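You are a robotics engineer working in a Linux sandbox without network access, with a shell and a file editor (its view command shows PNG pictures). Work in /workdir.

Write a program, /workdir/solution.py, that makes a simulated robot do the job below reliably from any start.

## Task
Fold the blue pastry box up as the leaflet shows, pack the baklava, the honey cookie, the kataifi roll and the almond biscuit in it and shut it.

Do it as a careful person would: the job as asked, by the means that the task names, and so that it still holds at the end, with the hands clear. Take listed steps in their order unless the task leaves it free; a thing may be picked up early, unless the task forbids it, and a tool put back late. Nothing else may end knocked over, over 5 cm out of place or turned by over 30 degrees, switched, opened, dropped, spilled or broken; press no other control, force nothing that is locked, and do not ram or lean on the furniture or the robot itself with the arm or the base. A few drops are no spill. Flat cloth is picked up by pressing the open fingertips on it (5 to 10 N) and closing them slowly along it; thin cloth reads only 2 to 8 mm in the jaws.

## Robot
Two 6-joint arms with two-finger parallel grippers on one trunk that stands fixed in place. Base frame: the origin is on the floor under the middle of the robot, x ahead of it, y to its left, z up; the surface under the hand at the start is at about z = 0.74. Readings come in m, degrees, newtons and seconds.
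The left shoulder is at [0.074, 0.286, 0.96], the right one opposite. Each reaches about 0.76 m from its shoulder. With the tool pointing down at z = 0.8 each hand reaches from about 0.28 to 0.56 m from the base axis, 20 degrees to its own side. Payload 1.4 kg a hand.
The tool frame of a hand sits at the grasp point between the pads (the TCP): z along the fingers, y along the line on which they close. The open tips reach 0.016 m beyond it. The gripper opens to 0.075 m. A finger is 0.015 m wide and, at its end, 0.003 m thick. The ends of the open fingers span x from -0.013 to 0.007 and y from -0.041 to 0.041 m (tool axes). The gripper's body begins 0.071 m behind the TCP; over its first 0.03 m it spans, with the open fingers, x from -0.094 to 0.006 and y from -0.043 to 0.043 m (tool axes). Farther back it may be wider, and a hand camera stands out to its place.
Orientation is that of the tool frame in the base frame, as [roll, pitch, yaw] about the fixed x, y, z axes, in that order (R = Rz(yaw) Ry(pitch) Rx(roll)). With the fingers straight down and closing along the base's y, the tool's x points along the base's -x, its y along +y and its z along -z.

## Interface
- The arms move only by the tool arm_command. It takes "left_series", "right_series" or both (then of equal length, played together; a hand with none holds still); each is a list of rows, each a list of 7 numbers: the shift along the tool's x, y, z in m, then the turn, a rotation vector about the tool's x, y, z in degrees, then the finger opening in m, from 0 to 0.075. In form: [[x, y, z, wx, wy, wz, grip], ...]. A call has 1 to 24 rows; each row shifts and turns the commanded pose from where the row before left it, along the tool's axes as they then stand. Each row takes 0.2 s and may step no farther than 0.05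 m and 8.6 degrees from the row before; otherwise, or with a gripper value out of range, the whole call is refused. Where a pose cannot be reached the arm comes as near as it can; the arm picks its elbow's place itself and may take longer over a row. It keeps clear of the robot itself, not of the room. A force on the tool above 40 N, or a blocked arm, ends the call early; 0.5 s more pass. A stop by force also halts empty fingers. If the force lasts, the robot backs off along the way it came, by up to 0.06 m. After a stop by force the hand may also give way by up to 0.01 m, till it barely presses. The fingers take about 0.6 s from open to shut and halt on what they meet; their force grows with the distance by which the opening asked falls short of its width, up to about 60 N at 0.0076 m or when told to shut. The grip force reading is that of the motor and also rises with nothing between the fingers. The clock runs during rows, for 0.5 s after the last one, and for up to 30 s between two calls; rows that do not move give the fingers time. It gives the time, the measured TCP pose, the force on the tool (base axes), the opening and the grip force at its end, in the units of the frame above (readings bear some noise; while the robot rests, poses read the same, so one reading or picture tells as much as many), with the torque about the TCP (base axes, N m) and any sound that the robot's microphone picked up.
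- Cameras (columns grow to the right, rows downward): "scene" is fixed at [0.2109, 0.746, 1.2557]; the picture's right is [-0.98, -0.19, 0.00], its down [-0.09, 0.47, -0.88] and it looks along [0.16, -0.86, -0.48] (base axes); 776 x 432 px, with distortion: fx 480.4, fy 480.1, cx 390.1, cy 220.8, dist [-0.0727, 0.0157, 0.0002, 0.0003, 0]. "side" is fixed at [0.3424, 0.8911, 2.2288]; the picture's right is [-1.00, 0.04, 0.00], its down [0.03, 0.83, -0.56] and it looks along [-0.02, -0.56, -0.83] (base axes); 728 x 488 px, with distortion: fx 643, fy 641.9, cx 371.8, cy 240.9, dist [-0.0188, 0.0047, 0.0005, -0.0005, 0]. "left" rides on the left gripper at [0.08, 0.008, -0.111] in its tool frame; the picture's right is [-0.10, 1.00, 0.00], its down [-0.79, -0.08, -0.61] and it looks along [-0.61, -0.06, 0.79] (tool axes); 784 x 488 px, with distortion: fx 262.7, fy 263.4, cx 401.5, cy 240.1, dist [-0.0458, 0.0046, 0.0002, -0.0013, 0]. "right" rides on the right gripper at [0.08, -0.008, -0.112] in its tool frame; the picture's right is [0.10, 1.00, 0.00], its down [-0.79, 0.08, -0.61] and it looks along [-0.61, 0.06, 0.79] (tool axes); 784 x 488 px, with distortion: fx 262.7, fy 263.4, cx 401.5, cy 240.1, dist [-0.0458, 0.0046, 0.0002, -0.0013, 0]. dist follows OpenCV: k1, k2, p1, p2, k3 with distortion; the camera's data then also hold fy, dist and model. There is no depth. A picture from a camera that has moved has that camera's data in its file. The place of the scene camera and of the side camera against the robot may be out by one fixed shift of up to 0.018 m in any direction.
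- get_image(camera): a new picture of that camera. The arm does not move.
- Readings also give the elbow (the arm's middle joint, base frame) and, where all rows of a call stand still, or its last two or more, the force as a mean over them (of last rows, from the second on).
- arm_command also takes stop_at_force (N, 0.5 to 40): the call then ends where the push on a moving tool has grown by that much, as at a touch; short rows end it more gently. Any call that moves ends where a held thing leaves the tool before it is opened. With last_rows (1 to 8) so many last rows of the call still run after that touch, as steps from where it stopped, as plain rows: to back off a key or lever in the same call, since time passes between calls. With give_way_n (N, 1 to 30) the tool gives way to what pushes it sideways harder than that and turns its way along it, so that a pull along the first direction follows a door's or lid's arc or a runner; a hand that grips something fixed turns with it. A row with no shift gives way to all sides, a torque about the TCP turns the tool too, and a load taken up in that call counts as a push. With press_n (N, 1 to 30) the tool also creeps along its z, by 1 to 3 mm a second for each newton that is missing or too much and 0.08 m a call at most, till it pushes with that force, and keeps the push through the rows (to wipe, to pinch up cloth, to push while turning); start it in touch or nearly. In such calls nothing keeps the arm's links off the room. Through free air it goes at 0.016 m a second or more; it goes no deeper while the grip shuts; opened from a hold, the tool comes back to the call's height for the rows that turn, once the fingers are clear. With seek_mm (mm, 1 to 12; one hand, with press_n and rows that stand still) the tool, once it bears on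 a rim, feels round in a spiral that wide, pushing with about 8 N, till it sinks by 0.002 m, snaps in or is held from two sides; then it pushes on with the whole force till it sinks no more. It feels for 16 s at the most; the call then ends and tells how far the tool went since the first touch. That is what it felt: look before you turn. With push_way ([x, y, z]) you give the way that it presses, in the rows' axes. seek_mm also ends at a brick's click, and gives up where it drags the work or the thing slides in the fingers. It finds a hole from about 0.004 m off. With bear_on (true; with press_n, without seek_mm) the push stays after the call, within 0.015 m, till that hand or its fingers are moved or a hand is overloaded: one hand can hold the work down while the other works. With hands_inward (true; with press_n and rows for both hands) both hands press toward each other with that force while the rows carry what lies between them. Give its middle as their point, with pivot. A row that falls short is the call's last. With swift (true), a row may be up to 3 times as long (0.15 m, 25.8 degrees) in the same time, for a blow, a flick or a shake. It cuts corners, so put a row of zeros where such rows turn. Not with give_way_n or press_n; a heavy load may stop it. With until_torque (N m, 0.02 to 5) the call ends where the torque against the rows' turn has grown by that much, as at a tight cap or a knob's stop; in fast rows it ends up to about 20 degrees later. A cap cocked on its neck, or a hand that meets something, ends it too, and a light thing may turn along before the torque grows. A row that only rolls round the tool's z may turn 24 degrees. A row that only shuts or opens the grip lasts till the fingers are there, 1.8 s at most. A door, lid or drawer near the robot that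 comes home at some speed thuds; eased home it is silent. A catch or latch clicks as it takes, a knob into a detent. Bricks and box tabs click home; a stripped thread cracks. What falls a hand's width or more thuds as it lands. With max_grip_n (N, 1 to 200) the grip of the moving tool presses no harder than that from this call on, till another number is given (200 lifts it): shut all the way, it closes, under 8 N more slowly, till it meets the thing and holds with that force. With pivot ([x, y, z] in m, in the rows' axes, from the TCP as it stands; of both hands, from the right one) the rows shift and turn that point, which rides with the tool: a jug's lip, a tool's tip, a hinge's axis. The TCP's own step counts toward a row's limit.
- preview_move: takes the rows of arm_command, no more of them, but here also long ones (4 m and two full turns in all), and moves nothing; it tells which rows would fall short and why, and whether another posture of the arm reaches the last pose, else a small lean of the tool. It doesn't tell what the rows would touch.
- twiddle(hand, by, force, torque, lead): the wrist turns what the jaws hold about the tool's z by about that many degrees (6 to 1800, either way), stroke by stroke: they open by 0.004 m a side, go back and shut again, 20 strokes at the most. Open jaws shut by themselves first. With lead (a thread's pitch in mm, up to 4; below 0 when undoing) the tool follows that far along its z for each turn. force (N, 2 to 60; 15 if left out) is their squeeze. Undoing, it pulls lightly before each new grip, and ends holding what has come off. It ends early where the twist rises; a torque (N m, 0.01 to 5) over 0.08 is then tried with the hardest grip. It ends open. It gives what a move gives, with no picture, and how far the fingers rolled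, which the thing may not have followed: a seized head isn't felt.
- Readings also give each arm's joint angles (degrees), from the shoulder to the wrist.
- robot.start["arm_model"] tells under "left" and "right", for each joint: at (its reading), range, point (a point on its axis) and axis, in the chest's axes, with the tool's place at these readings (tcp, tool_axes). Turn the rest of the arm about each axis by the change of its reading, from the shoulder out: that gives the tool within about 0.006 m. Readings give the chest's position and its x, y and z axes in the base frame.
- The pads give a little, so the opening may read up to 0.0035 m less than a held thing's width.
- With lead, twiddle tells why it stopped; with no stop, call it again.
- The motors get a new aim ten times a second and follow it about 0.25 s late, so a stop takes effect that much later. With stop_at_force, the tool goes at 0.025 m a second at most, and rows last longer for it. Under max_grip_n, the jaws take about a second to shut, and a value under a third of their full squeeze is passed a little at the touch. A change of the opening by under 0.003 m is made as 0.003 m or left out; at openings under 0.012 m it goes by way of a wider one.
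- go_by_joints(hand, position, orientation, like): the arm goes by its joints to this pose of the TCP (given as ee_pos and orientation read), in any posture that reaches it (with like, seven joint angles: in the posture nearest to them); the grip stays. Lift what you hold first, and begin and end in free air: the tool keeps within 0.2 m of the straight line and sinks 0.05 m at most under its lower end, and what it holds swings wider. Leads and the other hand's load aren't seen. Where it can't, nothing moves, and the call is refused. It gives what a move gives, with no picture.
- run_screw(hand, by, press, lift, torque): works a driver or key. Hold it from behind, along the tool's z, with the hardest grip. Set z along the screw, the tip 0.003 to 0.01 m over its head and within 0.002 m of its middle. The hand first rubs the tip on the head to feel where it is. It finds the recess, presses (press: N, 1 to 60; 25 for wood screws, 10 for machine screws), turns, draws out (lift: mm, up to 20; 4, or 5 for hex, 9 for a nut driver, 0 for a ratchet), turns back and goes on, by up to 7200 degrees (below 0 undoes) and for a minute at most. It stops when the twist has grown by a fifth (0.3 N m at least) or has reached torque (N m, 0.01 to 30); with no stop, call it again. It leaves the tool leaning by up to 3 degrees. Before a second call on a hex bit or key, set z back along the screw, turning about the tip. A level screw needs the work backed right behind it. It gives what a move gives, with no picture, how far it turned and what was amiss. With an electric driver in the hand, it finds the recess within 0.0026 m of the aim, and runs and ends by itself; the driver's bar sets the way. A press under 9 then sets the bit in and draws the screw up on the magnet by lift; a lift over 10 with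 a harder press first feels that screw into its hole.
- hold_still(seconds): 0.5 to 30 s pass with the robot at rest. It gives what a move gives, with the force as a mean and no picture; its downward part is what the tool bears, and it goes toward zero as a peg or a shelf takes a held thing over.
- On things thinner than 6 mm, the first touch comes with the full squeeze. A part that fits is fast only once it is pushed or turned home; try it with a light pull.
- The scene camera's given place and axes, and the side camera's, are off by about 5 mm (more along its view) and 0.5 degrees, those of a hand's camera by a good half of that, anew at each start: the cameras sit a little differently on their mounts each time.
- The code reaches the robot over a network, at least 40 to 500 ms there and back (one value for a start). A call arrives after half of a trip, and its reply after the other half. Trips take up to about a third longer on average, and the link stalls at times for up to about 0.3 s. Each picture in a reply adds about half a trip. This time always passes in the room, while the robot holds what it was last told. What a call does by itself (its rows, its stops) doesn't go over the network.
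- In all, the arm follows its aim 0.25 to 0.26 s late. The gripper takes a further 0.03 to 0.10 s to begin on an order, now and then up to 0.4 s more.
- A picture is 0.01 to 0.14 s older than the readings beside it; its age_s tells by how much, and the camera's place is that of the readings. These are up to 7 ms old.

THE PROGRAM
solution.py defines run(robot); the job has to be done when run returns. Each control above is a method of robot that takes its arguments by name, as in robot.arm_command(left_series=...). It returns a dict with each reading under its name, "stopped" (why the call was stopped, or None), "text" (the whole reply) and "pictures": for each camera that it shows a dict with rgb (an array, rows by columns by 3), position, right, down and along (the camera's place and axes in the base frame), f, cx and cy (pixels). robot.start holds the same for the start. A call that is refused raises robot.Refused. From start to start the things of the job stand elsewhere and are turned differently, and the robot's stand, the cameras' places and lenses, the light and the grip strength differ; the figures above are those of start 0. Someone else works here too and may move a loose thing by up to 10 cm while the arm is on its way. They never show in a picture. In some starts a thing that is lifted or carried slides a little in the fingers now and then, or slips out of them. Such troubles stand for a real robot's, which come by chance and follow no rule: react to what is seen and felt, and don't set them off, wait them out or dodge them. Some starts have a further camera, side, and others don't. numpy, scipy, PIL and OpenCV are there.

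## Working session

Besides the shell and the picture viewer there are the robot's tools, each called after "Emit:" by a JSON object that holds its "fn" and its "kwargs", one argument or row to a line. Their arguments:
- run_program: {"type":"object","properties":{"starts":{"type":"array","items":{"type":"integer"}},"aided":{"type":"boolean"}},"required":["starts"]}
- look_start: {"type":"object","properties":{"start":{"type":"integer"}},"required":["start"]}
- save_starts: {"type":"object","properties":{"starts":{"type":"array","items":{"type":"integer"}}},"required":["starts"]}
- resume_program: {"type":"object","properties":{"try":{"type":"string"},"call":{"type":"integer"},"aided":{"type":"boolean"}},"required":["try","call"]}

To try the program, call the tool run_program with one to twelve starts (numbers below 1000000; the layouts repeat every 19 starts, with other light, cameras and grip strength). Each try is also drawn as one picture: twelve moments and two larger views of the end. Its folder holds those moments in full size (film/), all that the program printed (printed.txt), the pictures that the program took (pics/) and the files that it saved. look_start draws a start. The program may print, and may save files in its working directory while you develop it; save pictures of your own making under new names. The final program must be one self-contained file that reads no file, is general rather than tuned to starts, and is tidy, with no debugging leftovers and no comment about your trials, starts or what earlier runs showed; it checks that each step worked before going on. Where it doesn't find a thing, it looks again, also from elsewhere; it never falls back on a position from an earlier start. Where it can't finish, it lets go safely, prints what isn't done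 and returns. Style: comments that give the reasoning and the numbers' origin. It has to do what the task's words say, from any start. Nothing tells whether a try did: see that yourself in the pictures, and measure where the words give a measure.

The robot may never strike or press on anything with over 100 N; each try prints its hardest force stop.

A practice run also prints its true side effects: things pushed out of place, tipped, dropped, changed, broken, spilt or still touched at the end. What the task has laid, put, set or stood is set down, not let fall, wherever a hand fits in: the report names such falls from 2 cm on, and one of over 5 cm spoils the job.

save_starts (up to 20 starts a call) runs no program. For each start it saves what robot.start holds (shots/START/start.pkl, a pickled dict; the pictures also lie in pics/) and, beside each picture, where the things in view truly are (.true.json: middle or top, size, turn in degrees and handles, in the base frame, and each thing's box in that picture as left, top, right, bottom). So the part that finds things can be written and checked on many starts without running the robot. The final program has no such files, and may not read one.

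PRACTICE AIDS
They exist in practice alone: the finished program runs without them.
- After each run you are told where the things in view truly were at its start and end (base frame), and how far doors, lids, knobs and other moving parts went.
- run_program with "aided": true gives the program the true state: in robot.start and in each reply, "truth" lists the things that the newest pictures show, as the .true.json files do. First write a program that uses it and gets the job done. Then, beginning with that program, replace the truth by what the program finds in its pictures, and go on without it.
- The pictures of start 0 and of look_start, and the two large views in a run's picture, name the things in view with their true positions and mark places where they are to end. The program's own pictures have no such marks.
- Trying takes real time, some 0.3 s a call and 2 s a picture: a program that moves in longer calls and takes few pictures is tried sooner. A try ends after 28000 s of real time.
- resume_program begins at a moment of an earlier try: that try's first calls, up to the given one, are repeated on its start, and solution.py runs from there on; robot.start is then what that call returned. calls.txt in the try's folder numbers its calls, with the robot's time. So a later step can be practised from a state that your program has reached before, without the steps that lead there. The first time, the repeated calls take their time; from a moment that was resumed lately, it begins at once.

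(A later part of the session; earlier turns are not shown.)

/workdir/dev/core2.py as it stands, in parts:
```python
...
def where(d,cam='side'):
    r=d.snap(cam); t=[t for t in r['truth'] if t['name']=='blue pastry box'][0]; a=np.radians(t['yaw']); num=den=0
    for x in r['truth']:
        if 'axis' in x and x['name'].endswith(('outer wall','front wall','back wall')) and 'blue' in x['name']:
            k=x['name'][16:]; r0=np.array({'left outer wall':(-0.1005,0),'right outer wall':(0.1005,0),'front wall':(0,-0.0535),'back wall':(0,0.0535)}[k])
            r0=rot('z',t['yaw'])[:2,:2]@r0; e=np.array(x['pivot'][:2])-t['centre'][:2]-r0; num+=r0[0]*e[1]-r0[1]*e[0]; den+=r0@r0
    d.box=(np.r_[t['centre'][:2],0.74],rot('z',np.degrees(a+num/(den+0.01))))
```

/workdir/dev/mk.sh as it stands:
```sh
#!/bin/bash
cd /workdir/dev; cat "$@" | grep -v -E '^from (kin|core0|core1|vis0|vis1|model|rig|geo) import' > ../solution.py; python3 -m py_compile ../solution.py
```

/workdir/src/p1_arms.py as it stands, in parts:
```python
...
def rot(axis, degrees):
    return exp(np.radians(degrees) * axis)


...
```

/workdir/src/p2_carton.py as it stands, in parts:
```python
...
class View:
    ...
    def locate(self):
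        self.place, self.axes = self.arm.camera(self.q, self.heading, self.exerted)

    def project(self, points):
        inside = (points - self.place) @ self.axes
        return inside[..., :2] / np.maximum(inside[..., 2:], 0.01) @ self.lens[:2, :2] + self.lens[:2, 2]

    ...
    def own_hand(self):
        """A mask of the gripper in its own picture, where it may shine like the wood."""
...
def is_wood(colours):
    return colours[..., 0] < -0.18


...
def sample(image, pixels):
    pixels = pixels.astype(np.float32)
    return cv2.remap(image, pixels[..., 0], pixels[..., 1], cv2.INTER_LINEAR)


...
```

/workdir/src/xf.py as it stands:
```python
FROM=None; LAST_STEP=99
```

View /workdir/v/a.png

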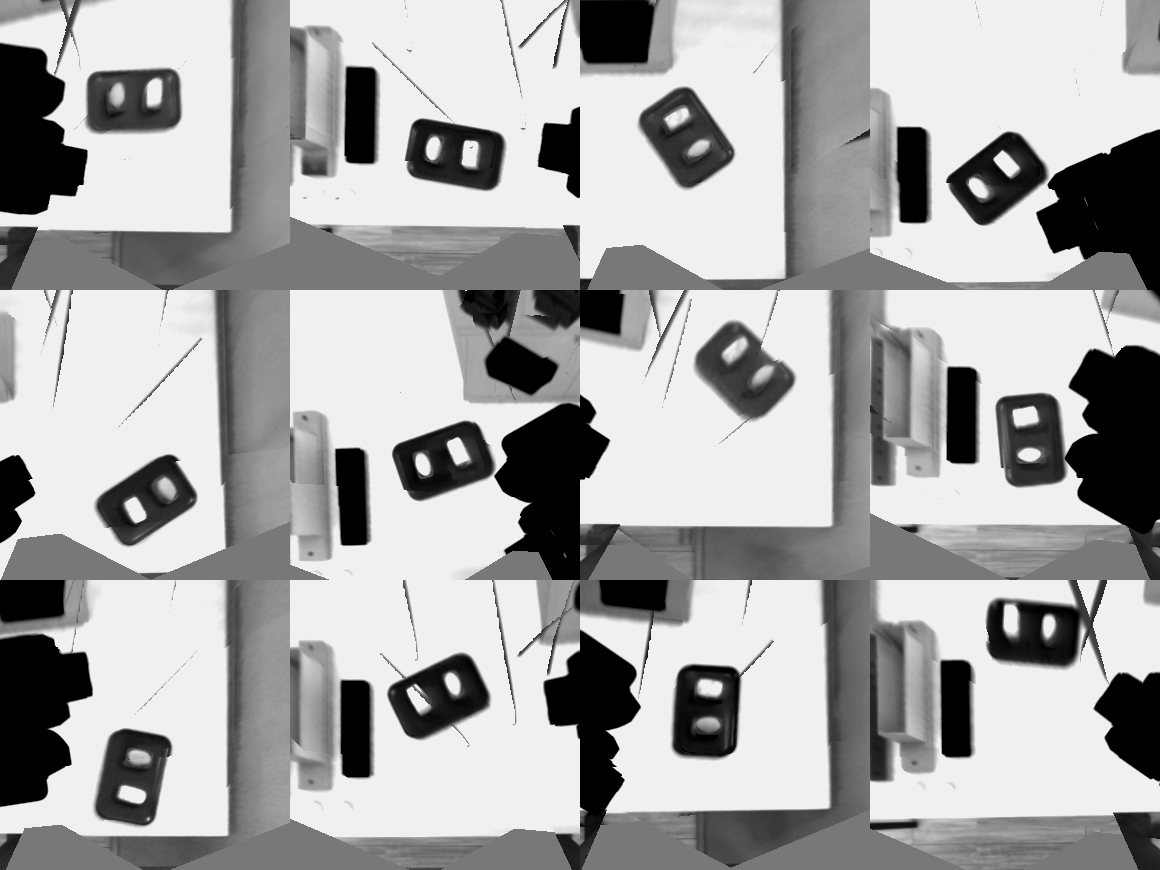

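```bash
cd /workdir/src; cat > p6_pastries.py <<'E'


# ---------------------------------------------------------------- pastries

PIXEL = 0.002                           # of the maps in which pastries are sought
FOOD_LEVEL = 0.018                      # halfway up what shows above the paper case


class Pastry:
    """A pastry's foot, the direction of its long side, and how plainly it was seen."""

    def __init__(self, place, yaw, contrast, colours):
        self.place, self.yaw, self.contrast, self.colours = place, yaw, contrast, colours


def square(half):
    side = np.arange(-int(half / PIXEL), int(half / PIXEL) + 1) * PIXEL
    return np.stack(np.meshgrid(side, side, indexing='ij'), -1)


def oval(points, yaw, length, width):
    """Which points lie in a box with rounded corners about the origin."""
    return (abs(points @ rot(Z, yaw)[:2, :2] / [length / 2, width / 2]) ** 3).sum(-1) < 1


def least_warm(views, points):
    """Each point's colours in the view where it is least warm (the wood's warmth being 1,
    unseen points' 9). That removes glare, and warm things at other levels."""
    layers = []
    for view in views:
        view.locate()
        colours, pixels = view.colours(), view.project(points)
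        colours[..., 2] /= np.median(colours[is_wood(colours), 2]) if is_wood(colours).any() else 90
        layers.append(sample(cv2.GaussianBlur(colours, (0, 0), 0.8), pixels))
        clear = 1 - cv2.dilate(view.own_hand(), np.ones((17, 17))).astype(np.float32)
        layers[-1][sample(clear, pixels) < 0.99, 2] = 9
    layers = np.array(layers)
    return np.take_along_axis(layers, layers[..., 2:].argmin(0)[None], 0)[0]


def pastry_scores(warmth, yaw):
    """By how much a pastry-sized core is warmer than what is on each side of it: its
    case with the dark gap inside, or else the dish."""
    def mean(part):
        return cv2.filter2D(warmth, -1, (part / part.sum()).astype(np.float32))

    near = square(0.037)
    along, across = np.moveaxis(near @ rot(Z, yaw)[:2, :2], 2, 0)
    sector = (np.degrees(np.arctan2(1.7 * across, along)) + 30) % 360 // 60
    core, *rims = [oval(near, yaw, 0.04 + more, 0.017 + more) for more in (0, 0.012, 0.02, 0.029)]
    around = [np.minimum(*[mean(outer & ~inner & (sector == i)) for inner, outer in zip(rims, rims[1:])])
              for i in range(6)]
    return np.minimum(mean(core & (along > 0)), mean(core & (along < 0))) - np.sort(around, 0)[-2:].mean(0)


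def find_pastries(views, middle, reach):
    """The pastries within reach of a point at their foot's level, the plainest first."""
    cells = square(reach + 0.04)
    colours = least_warm(views, middle + np.dstack([cells, np.full(cells.shape[:2], FOOD_LEVEL)]))
    seen = colours[..., 2] < 9
    warmth = np.where(seen, np.clip(colours[..., 2], 0, 1), 0.5).astype(np.float32)
    scores = np.array([pastry_scores(warmth, yaw) for yaw in range(0, 180, 10)])
    best, found = scores.max(0) * seen * (abs(cells) < reach).all(2), []
    while best.max() > 0.15:
        cell = np.unravel_index(best.argmax(), best.shape)
        at, yaw = cells[cell], 10 * scores.argmax(0)[cell]
        level = np.median(warmth[oval(cells - at, yaw, 0.04, 0.017)]) - 0.5 * best[cell]
        for _ in range(3):
            blob = oval(cells - at, yaw, 0.062, 0.038) & (warmth > level)
            at, (x, y) = cells[blob].mean(0), np.linalg.eigh(np.cov(cells[blob].T))[1][:, 1]
            yaw = np.degrees(np.arctan2(y, x))
        found.append(Pastry(middle + [*at, 0], yaw, best[cell], np.median(colours[blob], 0)))
        best[oval(cells - at, yaw, 0.09, 0.06) | oval(cells - cells[cell], 0, 0.02, 0.02)] = 0
    global DBG; DBG = warmth, np.max(scores, 0)
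    return found
E
python3 t13.py 080_start18 080_start6 084_start4 077_start2 076_start13 076_start3 | sed 's/ c\[[^]]*\]//g'
```

```text
080_start18 1 1.2s kat 0.69 [2, 2] -5 | alm 0.45 [0, 1] -7 | alm 0.33 FALSE [288, -138] | alm 0.23 FALSE [552, -240] | alm 0.15 FALSE [288, -187] | alm 0.15 FALSE [460, -250]
080_start18 -1 1.1s bak 0.80 [1, 0] 0 | hon 0.76 [-1, -1] 0
   17 kat 0.63 [-2, 2] -4 | alm 0.28 FALSE [522, -297] | kat 0.22 FALSE [457, -385] | alm 0.20 FALSE [453, -323] | alm 0.20 [8, -1] -10 | alm 0.17 FALSE [454, -274] | alm 0.16 FALSE [573, -246]
   18 hon 0.76 [1, 0] 4 | bak 0.46 [5, -1] 0 | bak 0.25 FALSE [341, 312] | hon 0.22 FALSE [349, 368] | hon 0.20 FALSE [356, 416] | bak 0.19 FALSE [379, 311]
   20 kat 0.44 [0, 2] -6 | alm 0.43 [-1, 1] -5 | alm 0.27 FALSE [460, -261] | alm 0.27 FALSE [535, -257] | alm 0.20 FALSE [585, -228]
   21 hon 0.75 [-1, 1] 11 | bak 0.36 [7, 0] -1 | bak 0.20 FALSE [340, 332] | hon 0.19 FALSE [358, 415]
   23 alm 0.38 [-2, 0] -4 | kat 0.34 [17, 3] -49 | alm 0.21 FALSE [452, -292] | alm 0.19 FALSE [453, -339] | kat 0.16 FALSE [456, -392]
   24 bak 0.76 [4, 0] -2 | hon 0.67 [0, 2] 2 | bak 0.26 FALSE [347, 349] | hon 0.21 FALSE [385, 407] | bak 0.20 FALSE [342, 294] | hon 0.20 FALSE [458, 410] | hon 0.19 FALSE [357, 425]
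   26 kat 0.51 [-1, 1] -2 | alm 0.45 [-1, 0] -1 | alm 0.15 FALSE [469, -283] | alm 0.15 FALSE [599, -315]
   27 hon 0.74 [-1, 4] 0 | bak 0.34 [4, -4] -19 | bak 0.25 FALSE [337, 355] | bak 0.24 FALSE [330, 302] | hon 0.20 FALSE [346, 388]
080_start6 1 1.1s kat 0.60 [0, 1] 2 | alm 0.43 [2, 0] -2
080_start6 -1 1.2s bak 0.84 [1, 0] 0 | hon 0.75 [-1, -2] 6 | bak 0.41 FALSE [334, 325] | hon 0.24 FALSE [355, 531] | bak 0.22 FALSE [210, 269]
   17 kat 0.74 [2, 2] 0 | alm 0.40 [3, 2] -4
   18 bak 0.66 [1, 1] -1 | hon 0.54 [0, 0] 6 | bak 0.50 FALSE [341, 340]
   20 kat 0.46 [2, 3] 7 | alm 0.42 [4, 0] -3
   21 hon 0.61 [-4, -3] 12 | bak 0.43 [1, 2] 1 | hon 0.18 FALSE [402, 493]
   23 kat 0.72 [0, 4] 2 | alm 0.44 [2, 4] -6 | alm 0.38 FALSE [441, -349]
   24 hon 0.57 [0, 2] 2 | bak 0.45 [3, 0] -3 | bak 0.30 FALSE [328, 355] | hon 0.26 FALSE [294, 389] | hon 0.22 FALSE [354, 546] | hon 0.16 FALSE [305, 526] | hon 0.16 [12, 28] -61
   26 kat 0.49 [-1, 3] 0 | alm 0.39 [1, 1] -9 | kat 0.16 FALSE [552, -236]
   27 hon 0.73 [-4, -3] 0 | bak 0.36 [4, -6] -22 | hon 0.24 FALSE [362, 518] | hon 0.17 FALSE [312, 518]
084_start4 1 1.1s kat 0.80 [1, 3] 0 | alm 0.45 [3, 2] -2 | kat 0.17 FALSE [199, -334]
084_start4 -1 1.2s hon 0.84 [-1, -2] 3 | bak 0.80 [1, -1] 1 | bak 0.37 FALSE [401, 252] | hon 0.20 FALSE [232, 579] | bak 0.19 FALSE [486, 191] | bak 0.16 FALSE [485, 302]
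077_start2 1 1.1s kat 0.41 [-1, 3] 2 | alm 0.35 [4, -1] -10
077_start2 -1 1.2s hon 0.75 [-1, -1] -1 | bak 0.67 [1, 0] 1 | bak 0.31 FALSE [459, 433] | hon 0.30 FALSE [339, 267] | hon 0.28 FALSE [449, 257] | hon 0.27 FALSE [414, 431] | hon 0.23 FALSE [277, 226] | bak 0.21 FALSE [501, 264] | bak 0.16 FALSE [510, 431]
076_start13 1 1.2s kat 0.78 [1, 1] 1 | alm 0.48 [1, 2] -4 | alm 0.19 FALSE [607, -220] | kat 0.19 FALSE [232, -302] | kat 0.19 FALSE [227, -350] | alm 0.16 FALSE [634, -134]
076_start13 -1 1.1s hon 0.80 [-1, -1] -1 | bak 0.78 [3, 1] 0 | bak 0.23 FALSE [481, 486] | bak 0.17 FALSE [354, 577]
076_start3 1 1.1s kat 0.65 [0, 2] 1 | alm 0.38 [3, 0] -2 | alm 0.17 FALSE [284, -180] | kat 0.15 FALSE [628, -135]
076_start3 -1 1.1s hon 0.72 [-4, -1] 3 | bak 0.59 [4, 1] 3 | bak 0.18 FALSE [400, 535] | bak 0.17 FALSE [573, 450]
```

```bash
cd /workdir/src && ls -la && wc -l p*.py && cat mk.sh go.sh logs.sh
```

```text
total 212
drwxr-xr-x  2 agent agent  4096 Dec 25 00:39 .
drwxr-xr-x 10 agent agent  4096 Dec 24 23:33 ..
-rw-r--r--  1 agent agent  3524 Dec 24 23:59 crit.pkl
-rw-r--r--  1 agent agent  5707 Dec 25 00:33 dbg.py
-rw-r--r--  1 agent agent  2944 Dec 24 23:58 dry.py
-rwxr-xr-x  1 agent agent   290 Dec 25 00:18 go.sh
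-rwxr-xr-x  1 agent agent   147 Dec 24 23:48 logs.sh
-rwxr-xr-x  1 agent agent   105 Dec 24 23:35 mk.sh
-rw-r--r--  1 agent agent  1269 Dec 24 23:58 off.py
-rw-r--r--  1 agent agent 15537 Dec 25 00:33 p1_arms.py
-rw-r--r--  1 agent agent 15099 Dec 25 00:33 p2_carton.py
-rw-r--r--  1 agent agent  8823 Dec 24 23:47 p3_survey.py
-rw-r--r--  1 agent agent  9811 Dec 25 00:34 p4_bench.py
-rw-r--r--  1 agent agent 21677 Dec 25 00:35 p5_folds.py
-rw-r--r--  1 agent agent  3668 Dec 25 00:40 p6_pastries.py
-rw-r--r--  1 agent agent   639 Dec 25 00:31 rd.py
-rw-r--r--  1 agent agent  2764 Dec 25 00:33 rf.py
-rw-r--r--  1 agent agent  1435 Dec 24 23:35 t0.py
-rw-r--r--  1 agent agent  1122 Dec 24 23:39 t1.py
-rw-r--r--  1 agent agent   572 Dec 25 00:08 t10.py
-rw-r--r--  1 agent agent   299 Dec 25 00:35 t11.py
-rw-r--r--  1 agent agent   616 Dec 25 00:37 t12.py
-rw-r--r--  1 agent agent  1638 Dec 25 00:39 t13.py
-rw-r--r--  1 agent agent  1321 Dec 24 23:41 t2.py
-rw-r--r--  1 agent agent  1191 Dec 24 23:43 t3.py
-rw-r--r--  1 agent agent  1280 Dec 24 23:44 t4.py
-rw-r--r--  1 agent agent   569 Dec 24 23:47 t5.py
-rw-r--r--  1 agent agent   132 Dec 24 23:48 t6.py
-rw-r--r--  1 agent agent   146 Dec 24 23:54 t7.py
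-rw-r--r--  1 agent agent   475 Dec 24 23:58 t8.py
-rw-r--r--  1 agent agent   672 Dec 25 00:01 t9.py
-rw-r--r--  1 agent agent   723 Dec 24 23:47 x1.py
-rw-r--r--  1 agent agent  1019 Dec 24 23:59 x2.py
-rw-r--r--  1 agent agent   623 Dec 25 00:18 x3.py
-rw-r--r--  1 agent agent  1454 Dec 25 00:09 x4.py
-rw-r--r--  1 agent agent   980 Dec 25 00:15 x5.py
-rw-r--r--  1 agent agent    24 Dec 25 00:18 xf.py
  346 p1_arms.py
  303 p2_carton.py
  163 p3_survey.py
  177 p4_bench.py
  386 p5_folds.py
   75 p6_pastries.py
 1450 total
#!/bin/bash
cd /workdir/src; cat p[0-9]_*.py "$@" > ../solution.py; python3 -m py_compile ../solution.py
#!/bin/bash
# go.sh [run ck [last]]  builds solution.py for a whole or resumed run
cd /workdir/src
if [ -n "$2" ]; then echo "FROM=('$1','$2'); LAST_STEP=${3:-99}" > xf.py; grep "KEEP $2 " ../runs/$1/log.txt; else echo "FROM=None; LAST_STEP=${1:-99}" > xf.py; fi
./mk.sh dbg.py x3.py xf.py
#!/bin/bash
cd /workdir/runs; n=$(ls -d [0-9]*|tail -1|cut -c1-3); for d in ${n}_*; do echo "== $d"; cut -c1-220 $d/log.txt | tail -${1:-60}; done
```

```bash
cd /workdir/src && cat p1_arms.py
```

```text
"""Fold the blue pastry box, pack the four pastries in it and shut it.

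The arms are soft and their readings are degrees off, so the program first
calibrates both against the flat blank, whose outline is known. From then on
it keeps a jointed model of the carton, fits it to the hand cameras' pictures
after every fold, and repeats a fold that did not take.

Lengths are in m, forces in N and angles in degrees unless a name says rad.
Places on the carton are (u, v, z) from the middle of its floor: u to the right
end, v towards the lid, z up. Moves are written for the right hand and end;
the left hand's are their mirror image.
"""
import itertools
import re
from functools import partial

import cv2
import numpy as np
from scipy import ndimage
from scipy.spatial.transform import Rotation


class Trouble(Exception):
    """A step did not go as planned."""


# ---------------------------------------------------------------- geometry

U, V, Z = np.eye(3)
DOWN = np.diag([-1.0, 1.0, -1.0])       # fingers down, closing along the base's y


def exp(vector):
    return cv2.Rodrigues(np.asarray(vector, float))[0]


def log(matrix):
    return Rotation.from_matrix(matrix).as_rotvec()


def rot(axis, degrees):
    return exp(np.radians(degrees) * axis)


def cos_sin(degrees):
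    return np.cos(np.radians(degrees)), np.sin(np.radians(degrees))


def skew(a):
    return np.array([[0, -a[2], a[1]], [a[2], 0, -a[0]], [-a[1], a[0], 0]])


def wrap(degrees, period=360):
    return (degrees + period / 2) % period - period / 2


def steps(start, end, size):
    """Even steps of at most that size, without the start and with the end."""
    return np.linspace(start, end, max(1, int(abs(end - start) / size + 0.999)) + 1)[1:]


def tool(yaw=0, pitch=0, roll=0):
    """A hand's attitude in the base frame. At yaw 0 its camera is on the robot's
    side; pitch leans it towards its camera and roll towards one finger."""
    return rot(Z, yaw) @ rot(V, -pitch) @ rot(U, roll) @ DOWN


def lean(yaw=0, pitch=0, roll=0):
    """As tool(), in the carton's frame: yaw 0 closes along u, yaw 90 along v."""
    return rot(Z, 90) @ tool(yaw, pitch, roll)


def face(yaw, roll, pitch):
    """As lean(), but the fingers' flat faces stay parallel to a level crease."""
    return lean(yaw, 0, roll) @ rot(V, -pitch)


# -------------------------------------------------------------------- arms

JOINTS = [0, 1, 3, 4, 5, 6]             # the readings' third joint never moves
LINK_WEIGHTS = 9.81 * np.array([1.24, 0.85, 0.46, 0.35, 0.55])

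# How this type of arm gives way, from shoulder to wrist, measured against the
# hand cameras: the motors' stiffness (N m/rad), the bending behind the encoders
# (rad/N m), the gears' play (rad) and the lag by friction (rad).
STIFFNESS = np.array([80, 80, 80, 10, 10, 10.0])
BENDING = np.array([0, 0.002, 0.0015, 0.012, 0.013, 0.01])
PLAY = np.array([0.003, 0.0005, 0.0005, 0.001, 0.001, 0.001])
LAG = np.radians([0.22, 0.7, 0.45, 0.45, 0.38, 0.36])

# The expected size of what calibration finds: joint offsets, the shoulder's
# shift and turn, the camera's shift and turn, further bending, further play.
ARM_SPREAD = np.r_[0.03, 0.04, 0.04, 0.06, 0.05, 0.04, [0.012] * 6, [0.003] * 3,
                   [0.005] * 3, [0.001] * 3, [0.004] * 3, [0.002] * 6]

GIVE = 15                               # a hand's attitude may be out by this much at a joint limit
PAD = (-0.002, 0, 0.007)                # the middle of the fingers' grip, tool axes


def reading_pose(reply, name):
    turn = Rotation.from_euler('xyz', reply[name + '_orientation'], degrees=True)
    return np.array(reply[name + '_ee_pos']), turn.as_matrix()


def camera_axes(picture):
    a, _, b = np.linalg.svd(np.array([picture[k] for k in ('right', 'down', 'along')]).T)
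    return a @ b


class Arm:
    """One arm's kinematics, as read and as calibrated, and what it was last told."""

    def __init__(self, start, side):
        self.side, self.name = side, 'right' if side > 0 else 'left'
        model, chest = start['arm_model'][self.name], np.array(start['chest axes'])
        self.q0 = np.radians(model['at'])[JOINTS]
        self.limits = np.radians(model['range'])[JOINTS]
        self.points = np.array(model['point'])[JOINTS] @ chest + start['chest position']
        axes = np.array(model['axis'])[JOINTS] @ chest
        self.axes = axes / np.linalg.norm(axes, axis=1)[:, None]
        a, _, b = np.linalg.svd((np.array(model['tool_axes']) @ chest).T)
        self.tcp0 = np.array(model['tcp']) @ chest + start['chest position'], a @ b
        p, R = reading_pose(start, self.name)
        picture = start['pictures'][self.name]
        self.mount = R.T @ (picture['position'] - p), R.T @ camera_axes(picture)
        self.errors = np.zeros(len(ARM_SPREAD))
        self.q, self.heading = None, np.zeros(6)
        self.read(start)
        self.restart(start)

    def chain(self, q):
        """The TCP's pose by the readings, and a point and axis of each joint."""
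        R, t, points, axes = np.eye(3), np.zeros(3), [], []
        for point, axis, angle in zip(self.points, self.axes, q - self.q0):
            points.append(R @ point + t)
            axes.append(R @ axis)
            R = R @ exp(axis * angle)
            t = points[-1] - R @ point
        return R @ self.tcp0[0] + t, R @ self.tcp0[1], np.array(points), np.array(axes)

    def jacobian(self, q, at=None):
        p, _, points, axes = self.chain(q)
        return np.vstack([np.cross(axes, (p if at is None else at) - points).T, axes.T])

    def weight_torques(self, q):
        p, R, P, axes = self.chain(q)
        middles = np.vstack([(P[1:4] + P[2:5]) / 2, P[5], p + R @ [-0.04, 0, -0.1]])
        torques = np.zeros(6)
        for j in range(1, 6):
            moment = LINK_WEIGHTS[j - 1:] @ (middles[j - 1:] - P[j])
            torques[j] = axes[j, 1] * moment[0] - axes[j, 0] * moment[1]
        return torques

    def true_pose(self, q, heading, exerted=0):
        """Where the TCP really is at these readings; heading tells on which side
        of its play each joint lies, exerted the torques with which they push."""
        e = self.errors
        bent = (BENDING + e[18:24]) * (self.weight_torques(q) - exerted) - (PLAY + e[24:]) * heading
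        p, R = self.chain(q + e[:6] + bent)[:2]
        turn = exp(e[9:12])
        return self.points[0] + e[6:9] + turn @ (p - self.points[0]), turn @ R

    def camera(self, q, heading, exerted=0):
        p, R = self.true_pose(q, heading, exerted)
        return (p + R @ (self.mount[0] + self.errors[12:15]),
                R @ exp(self.errors[15:18]) @ self.mount[1])

    def camera_slopes(self, q, heading):
        """How the camera's pose changes with each of the calibrated errors."""
        t, R = self.camera(q, heading)[0], self.true_pose(q, heading)[1]
        J = self.jacobian(q + self.errors[:6], t)
        shoulder = np.eye(6)
        shoulder[:3, 3:] = -skew(t - self.points[0])
        return np.hstack([J, shoulder, np.kron(np.eye(2), R), J * self.weight_torques(q), -J * heading])

    def within(self, q, degrees):
        return np.clip(q, self.limits[:, 0] + np.radians(degrees), self.limits[:, 1] - np.radians(degrees))

    def solve(self, way, q):
        """The readings near q that truly give this waypoint, and the degrees left to
        the nearest joint limit. At a limit the hand's attitude gives way, not its
        place, and the margin is minus the degrees by which it does."""
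        weights = np.repeat([1, 0.02], 3)
        for _ in range(30):
            p, R = self.true_pose(q, self.heading)
            p = p + R @ way.offset()
            miss, J = np.r_[way.point - p, log(way.turn @ R.T)], self.jacobian(q, p) * weights[:, None]
            for _ in range(2):          # the second time without the joints that are at a limit
                step = np.linalg.solve(J.T @ J + 1e-5 * np.eye(6), J.T @ (weights * miss))
                J[:, abs(self.within(q + 1e-3 * step, 3) - q) < 1e-12] = 0
            q, last = self.within(q + step * 0.4 / max(0.4, abs(step).max()), 3), q
            if abs(q - last).max() < 5e-4:
                break
        room = min((q - self.limits[:, 0]).min(), (self.limits[:, 1] - q).min())
        return q, np.degrees(room - np.linalg.norm(miss[3:]) - 50 * np.linalg.norm(miss[:3])) - 3

    def read(self, reply):
        """The angles come in tenths of a degree; the finer TCP reading refines them."""
        q = np.radians(reply[self.name + '_joint angles'])[JOINTS]
        J, miss = self.jacobian(q)[:3], reply[self.name + '_ee_pos'] - self.chain(q)[0]
        q = q + np.linalg.solve(J.T @ J + np.eye(6) / 36, J.T @ miss)
        if self.q is not None:
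            self.heading = np.clip(self.heading + (q - self.q) / 0.004, -1, 1)
        self.q, self.width = q, reply[self.name + '_gripper_width']
        self.squeeze = reply[self.name + '_gripper_force']
        self.force = np.array(reply[self.name + '_contact_force'])

    def restart(self, reply):
        """Go on from the measured pose, as the robot itself does after a stop."""
        self.told, self.aim = reading_pose(reply, self.name), self.q
        self.lead = self.exerted = np.zeros(6)
        self.way = Way(self, *self.true_pose(self.q, self.heading),
                       np.clip(self.width, 0, 0.075), spot=(0, 0, 0))

    def order(self, way, q):
        """The pose to ask for: beyond the aim by the joints' lag, and by as much as
        the arm gives way under the force that it is to exert."""
        self.lead = np.clip(self.lead + 8 * (q - self.aim), -LAG, LAG)
        self.aim, self.way = q, way
        self.exerted = self.jacobian(q).T @ np.r_[way.force, np.cross(way.turn @ way.offset(), way.force)]
        q = q + self.lead + self.exerted * (1 / STIFFNESS + BENDING)
        return self.chain(self.within(q, 1.3))[:2]      # the robot keeps 1 degree off its limits

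    def miss(self):
        """From where the hand should be to where it is."""
        p, R = self.true_pose(self.q, self.heading)
        return p + R @ self.way.offset() - self.way.point


class Way:
    """A waypoint: a spot of the hand is at a point and pushes there with a force.

    The spot is on the inner face of finger -1 or +1, or midway between them (0);
    unless given, it is at the fingers' lowest corner. The way there takes at
    least so many rows."""

    def __init__(self, arm, point, turn, gap, finger=0, force=(0, 0, 0), spot=None, rows=1):
        self.arm, self.turn, self.gap, self.finger = arm, turn, gap, finger
        self.point, self.force = np.array(point, float), np.array(force, float)
        self.spot, self.rows = spot, rows

    def but(self, **changes):
        return Way(**{**vars(self), **changes})

    def offset(self):
        spot = self.spot
        if spot is None:        # the tip is 9 mm wide, with corners of 2 mm radius
            down = -self.turn[2] * [1, 0, 1]
            down /= np.linalg.norm(down)
            spot = [0.0015 + np.clip(0.02 * down[0], -0.003, 0.003), 0, 0.014] + 0.002 * down
        return spot + self.finger * self.gap / 2 * V

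    def tcp(self):
        return self.point - self.turn @ self.offset()

    def after(self, last):
        """The rows that lead here: at most 45 mm, 8 degrees and 4 N each."""
        start = last.tcp() + last.turn @ last.but(finger=self.finger, spot=self.spot).offset()
        turn, shift, push = log(self.turn @ last.turn.T), self.point - start, self.force - last.force
        sizes = [np.linalg.norm(a) / b for a, b in (
            (shift, 0.045), (self.tcp() - last.tcp(), 0.045), (turn, np.radians(8)), (push, 4))]
        count = max(self.rows, int(max(sizes) + 0.9999))
        return [self.but(point=start + shift * t, turn=exp(turn * t) @ last.turn, rows=1,
                         gap=last.gap + (self.gap - last.gap) * t, force=last.force + push * t)
                for t in np.arange(1, count + 1) / count]


def trace(arm, ways):
    """The rows through these waypoints with their joint angles, and the least margin."""
    path, least = [(arm.way, arm.aim)], 180
    for way in ways:
        for row in way.after(path[-1][0]):
            q, margin = arm.solve(row, path[-1][1])
            path.append((row, q))
            least = min(least, margin)
            if least < -GIVE:
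                break
    return path[1:], least


class Rig:
    """Moves both arms along waypoints and takes pictures."""

    def __init__(self, robot):
        self.robot, self.clicks, self.grip_limit = robot, 0, {}
        self.arms = {side: Arm(robot.start, side) for side in (1, -1)}

    def take(self, reply):
        self.reply = reply
        for arm in self.arms.values():
            arm.read(reply)
        self.clicks += ''.join(re.findall('heard:.*', reply['text'])).count('click')

    def wait(self, seconds):
        self.take(self.robot.hold_still(seconds=seconds))

    def move(self, *ways, **options):
        """Each hand goes through its own of these waypoints, both at the same time."""
        paths = {}
        for arm in self.arms.values():
            own = [way for way in ways if way.arm is arm]
            if own:
                paths[arm], margin = trace(arm, own)
                if margin < -GIVE:
                    raise Trouble('the %s arm cannot reach' % arm.name)
        count, done = max(map(len, paths.values())), 0
        while done < count:
            done += self.play(paths, done, count, options)

    def play(self, paths, first, count, options):
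        """Sends one call's worth of the paths and tells how many waypoints it did."""
        series, index = {arm: [] for arm in paths}, []
        for i in range(first, count):
            if len(index) > 18:         # leaves room to split the next row up
                break
            shifts = {}
            for arm, path in paths.items():
                (p0, R0), gap = arm.told, arm.way.gap
                p, R = arm.told = arm.order(*path[min(i, len(path) - 1)])
                shifts[arm] = R0.T @ (p - p0), log(R0.T @ R), gap
            parts = 1 + int(max(max(np.linalg.norm(shift) / 0.049, np.linalg.norm(turn) / np.radians(8.5))
                                for shift, turn, _ in shifts.values()))
            for j in range(parts):
                index.append(i)
                for arm, (shift, turn, gap) in shifts.items():
                    gap = np.clip(gap + (arm.way.gap - gap) * (j + 1) / parts, 0, 0.075)
                    series[arm].append(np.r_[exp(-turn * j / parts) @ shift / parts,
                                             np.degrees(turn) / parts, gap].tolist())
        self.take(self.robot.arm_command(**{arm.name + '_series': rows for arm, rows in series.items()},
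                                         **options))
        if self.reply['stopped']:
            return self.resume(paths, index) - first
        if 'out of reach' in self.reply['text']:
            raise Trouble('an arm fell short')
        return index[-1] + 1 - first

    def resume(self, paths, index):
        """After a stop both hands are slack. If it only came because a flap slid out
        of the fingers, both take up their aims again and the move goes on."""
        for arm in self.arms.values():
            paths.setdefault(arm, [(arm.way, arm.aim)])
            arm.restart(self.reply)
        row = re.search(r'stopped in row (\d+).*left the tool', self.reply['text'])
        if not row:
            raise Trouble('a move was stopped')
        return index[int(row.group(1)) - 1]
```

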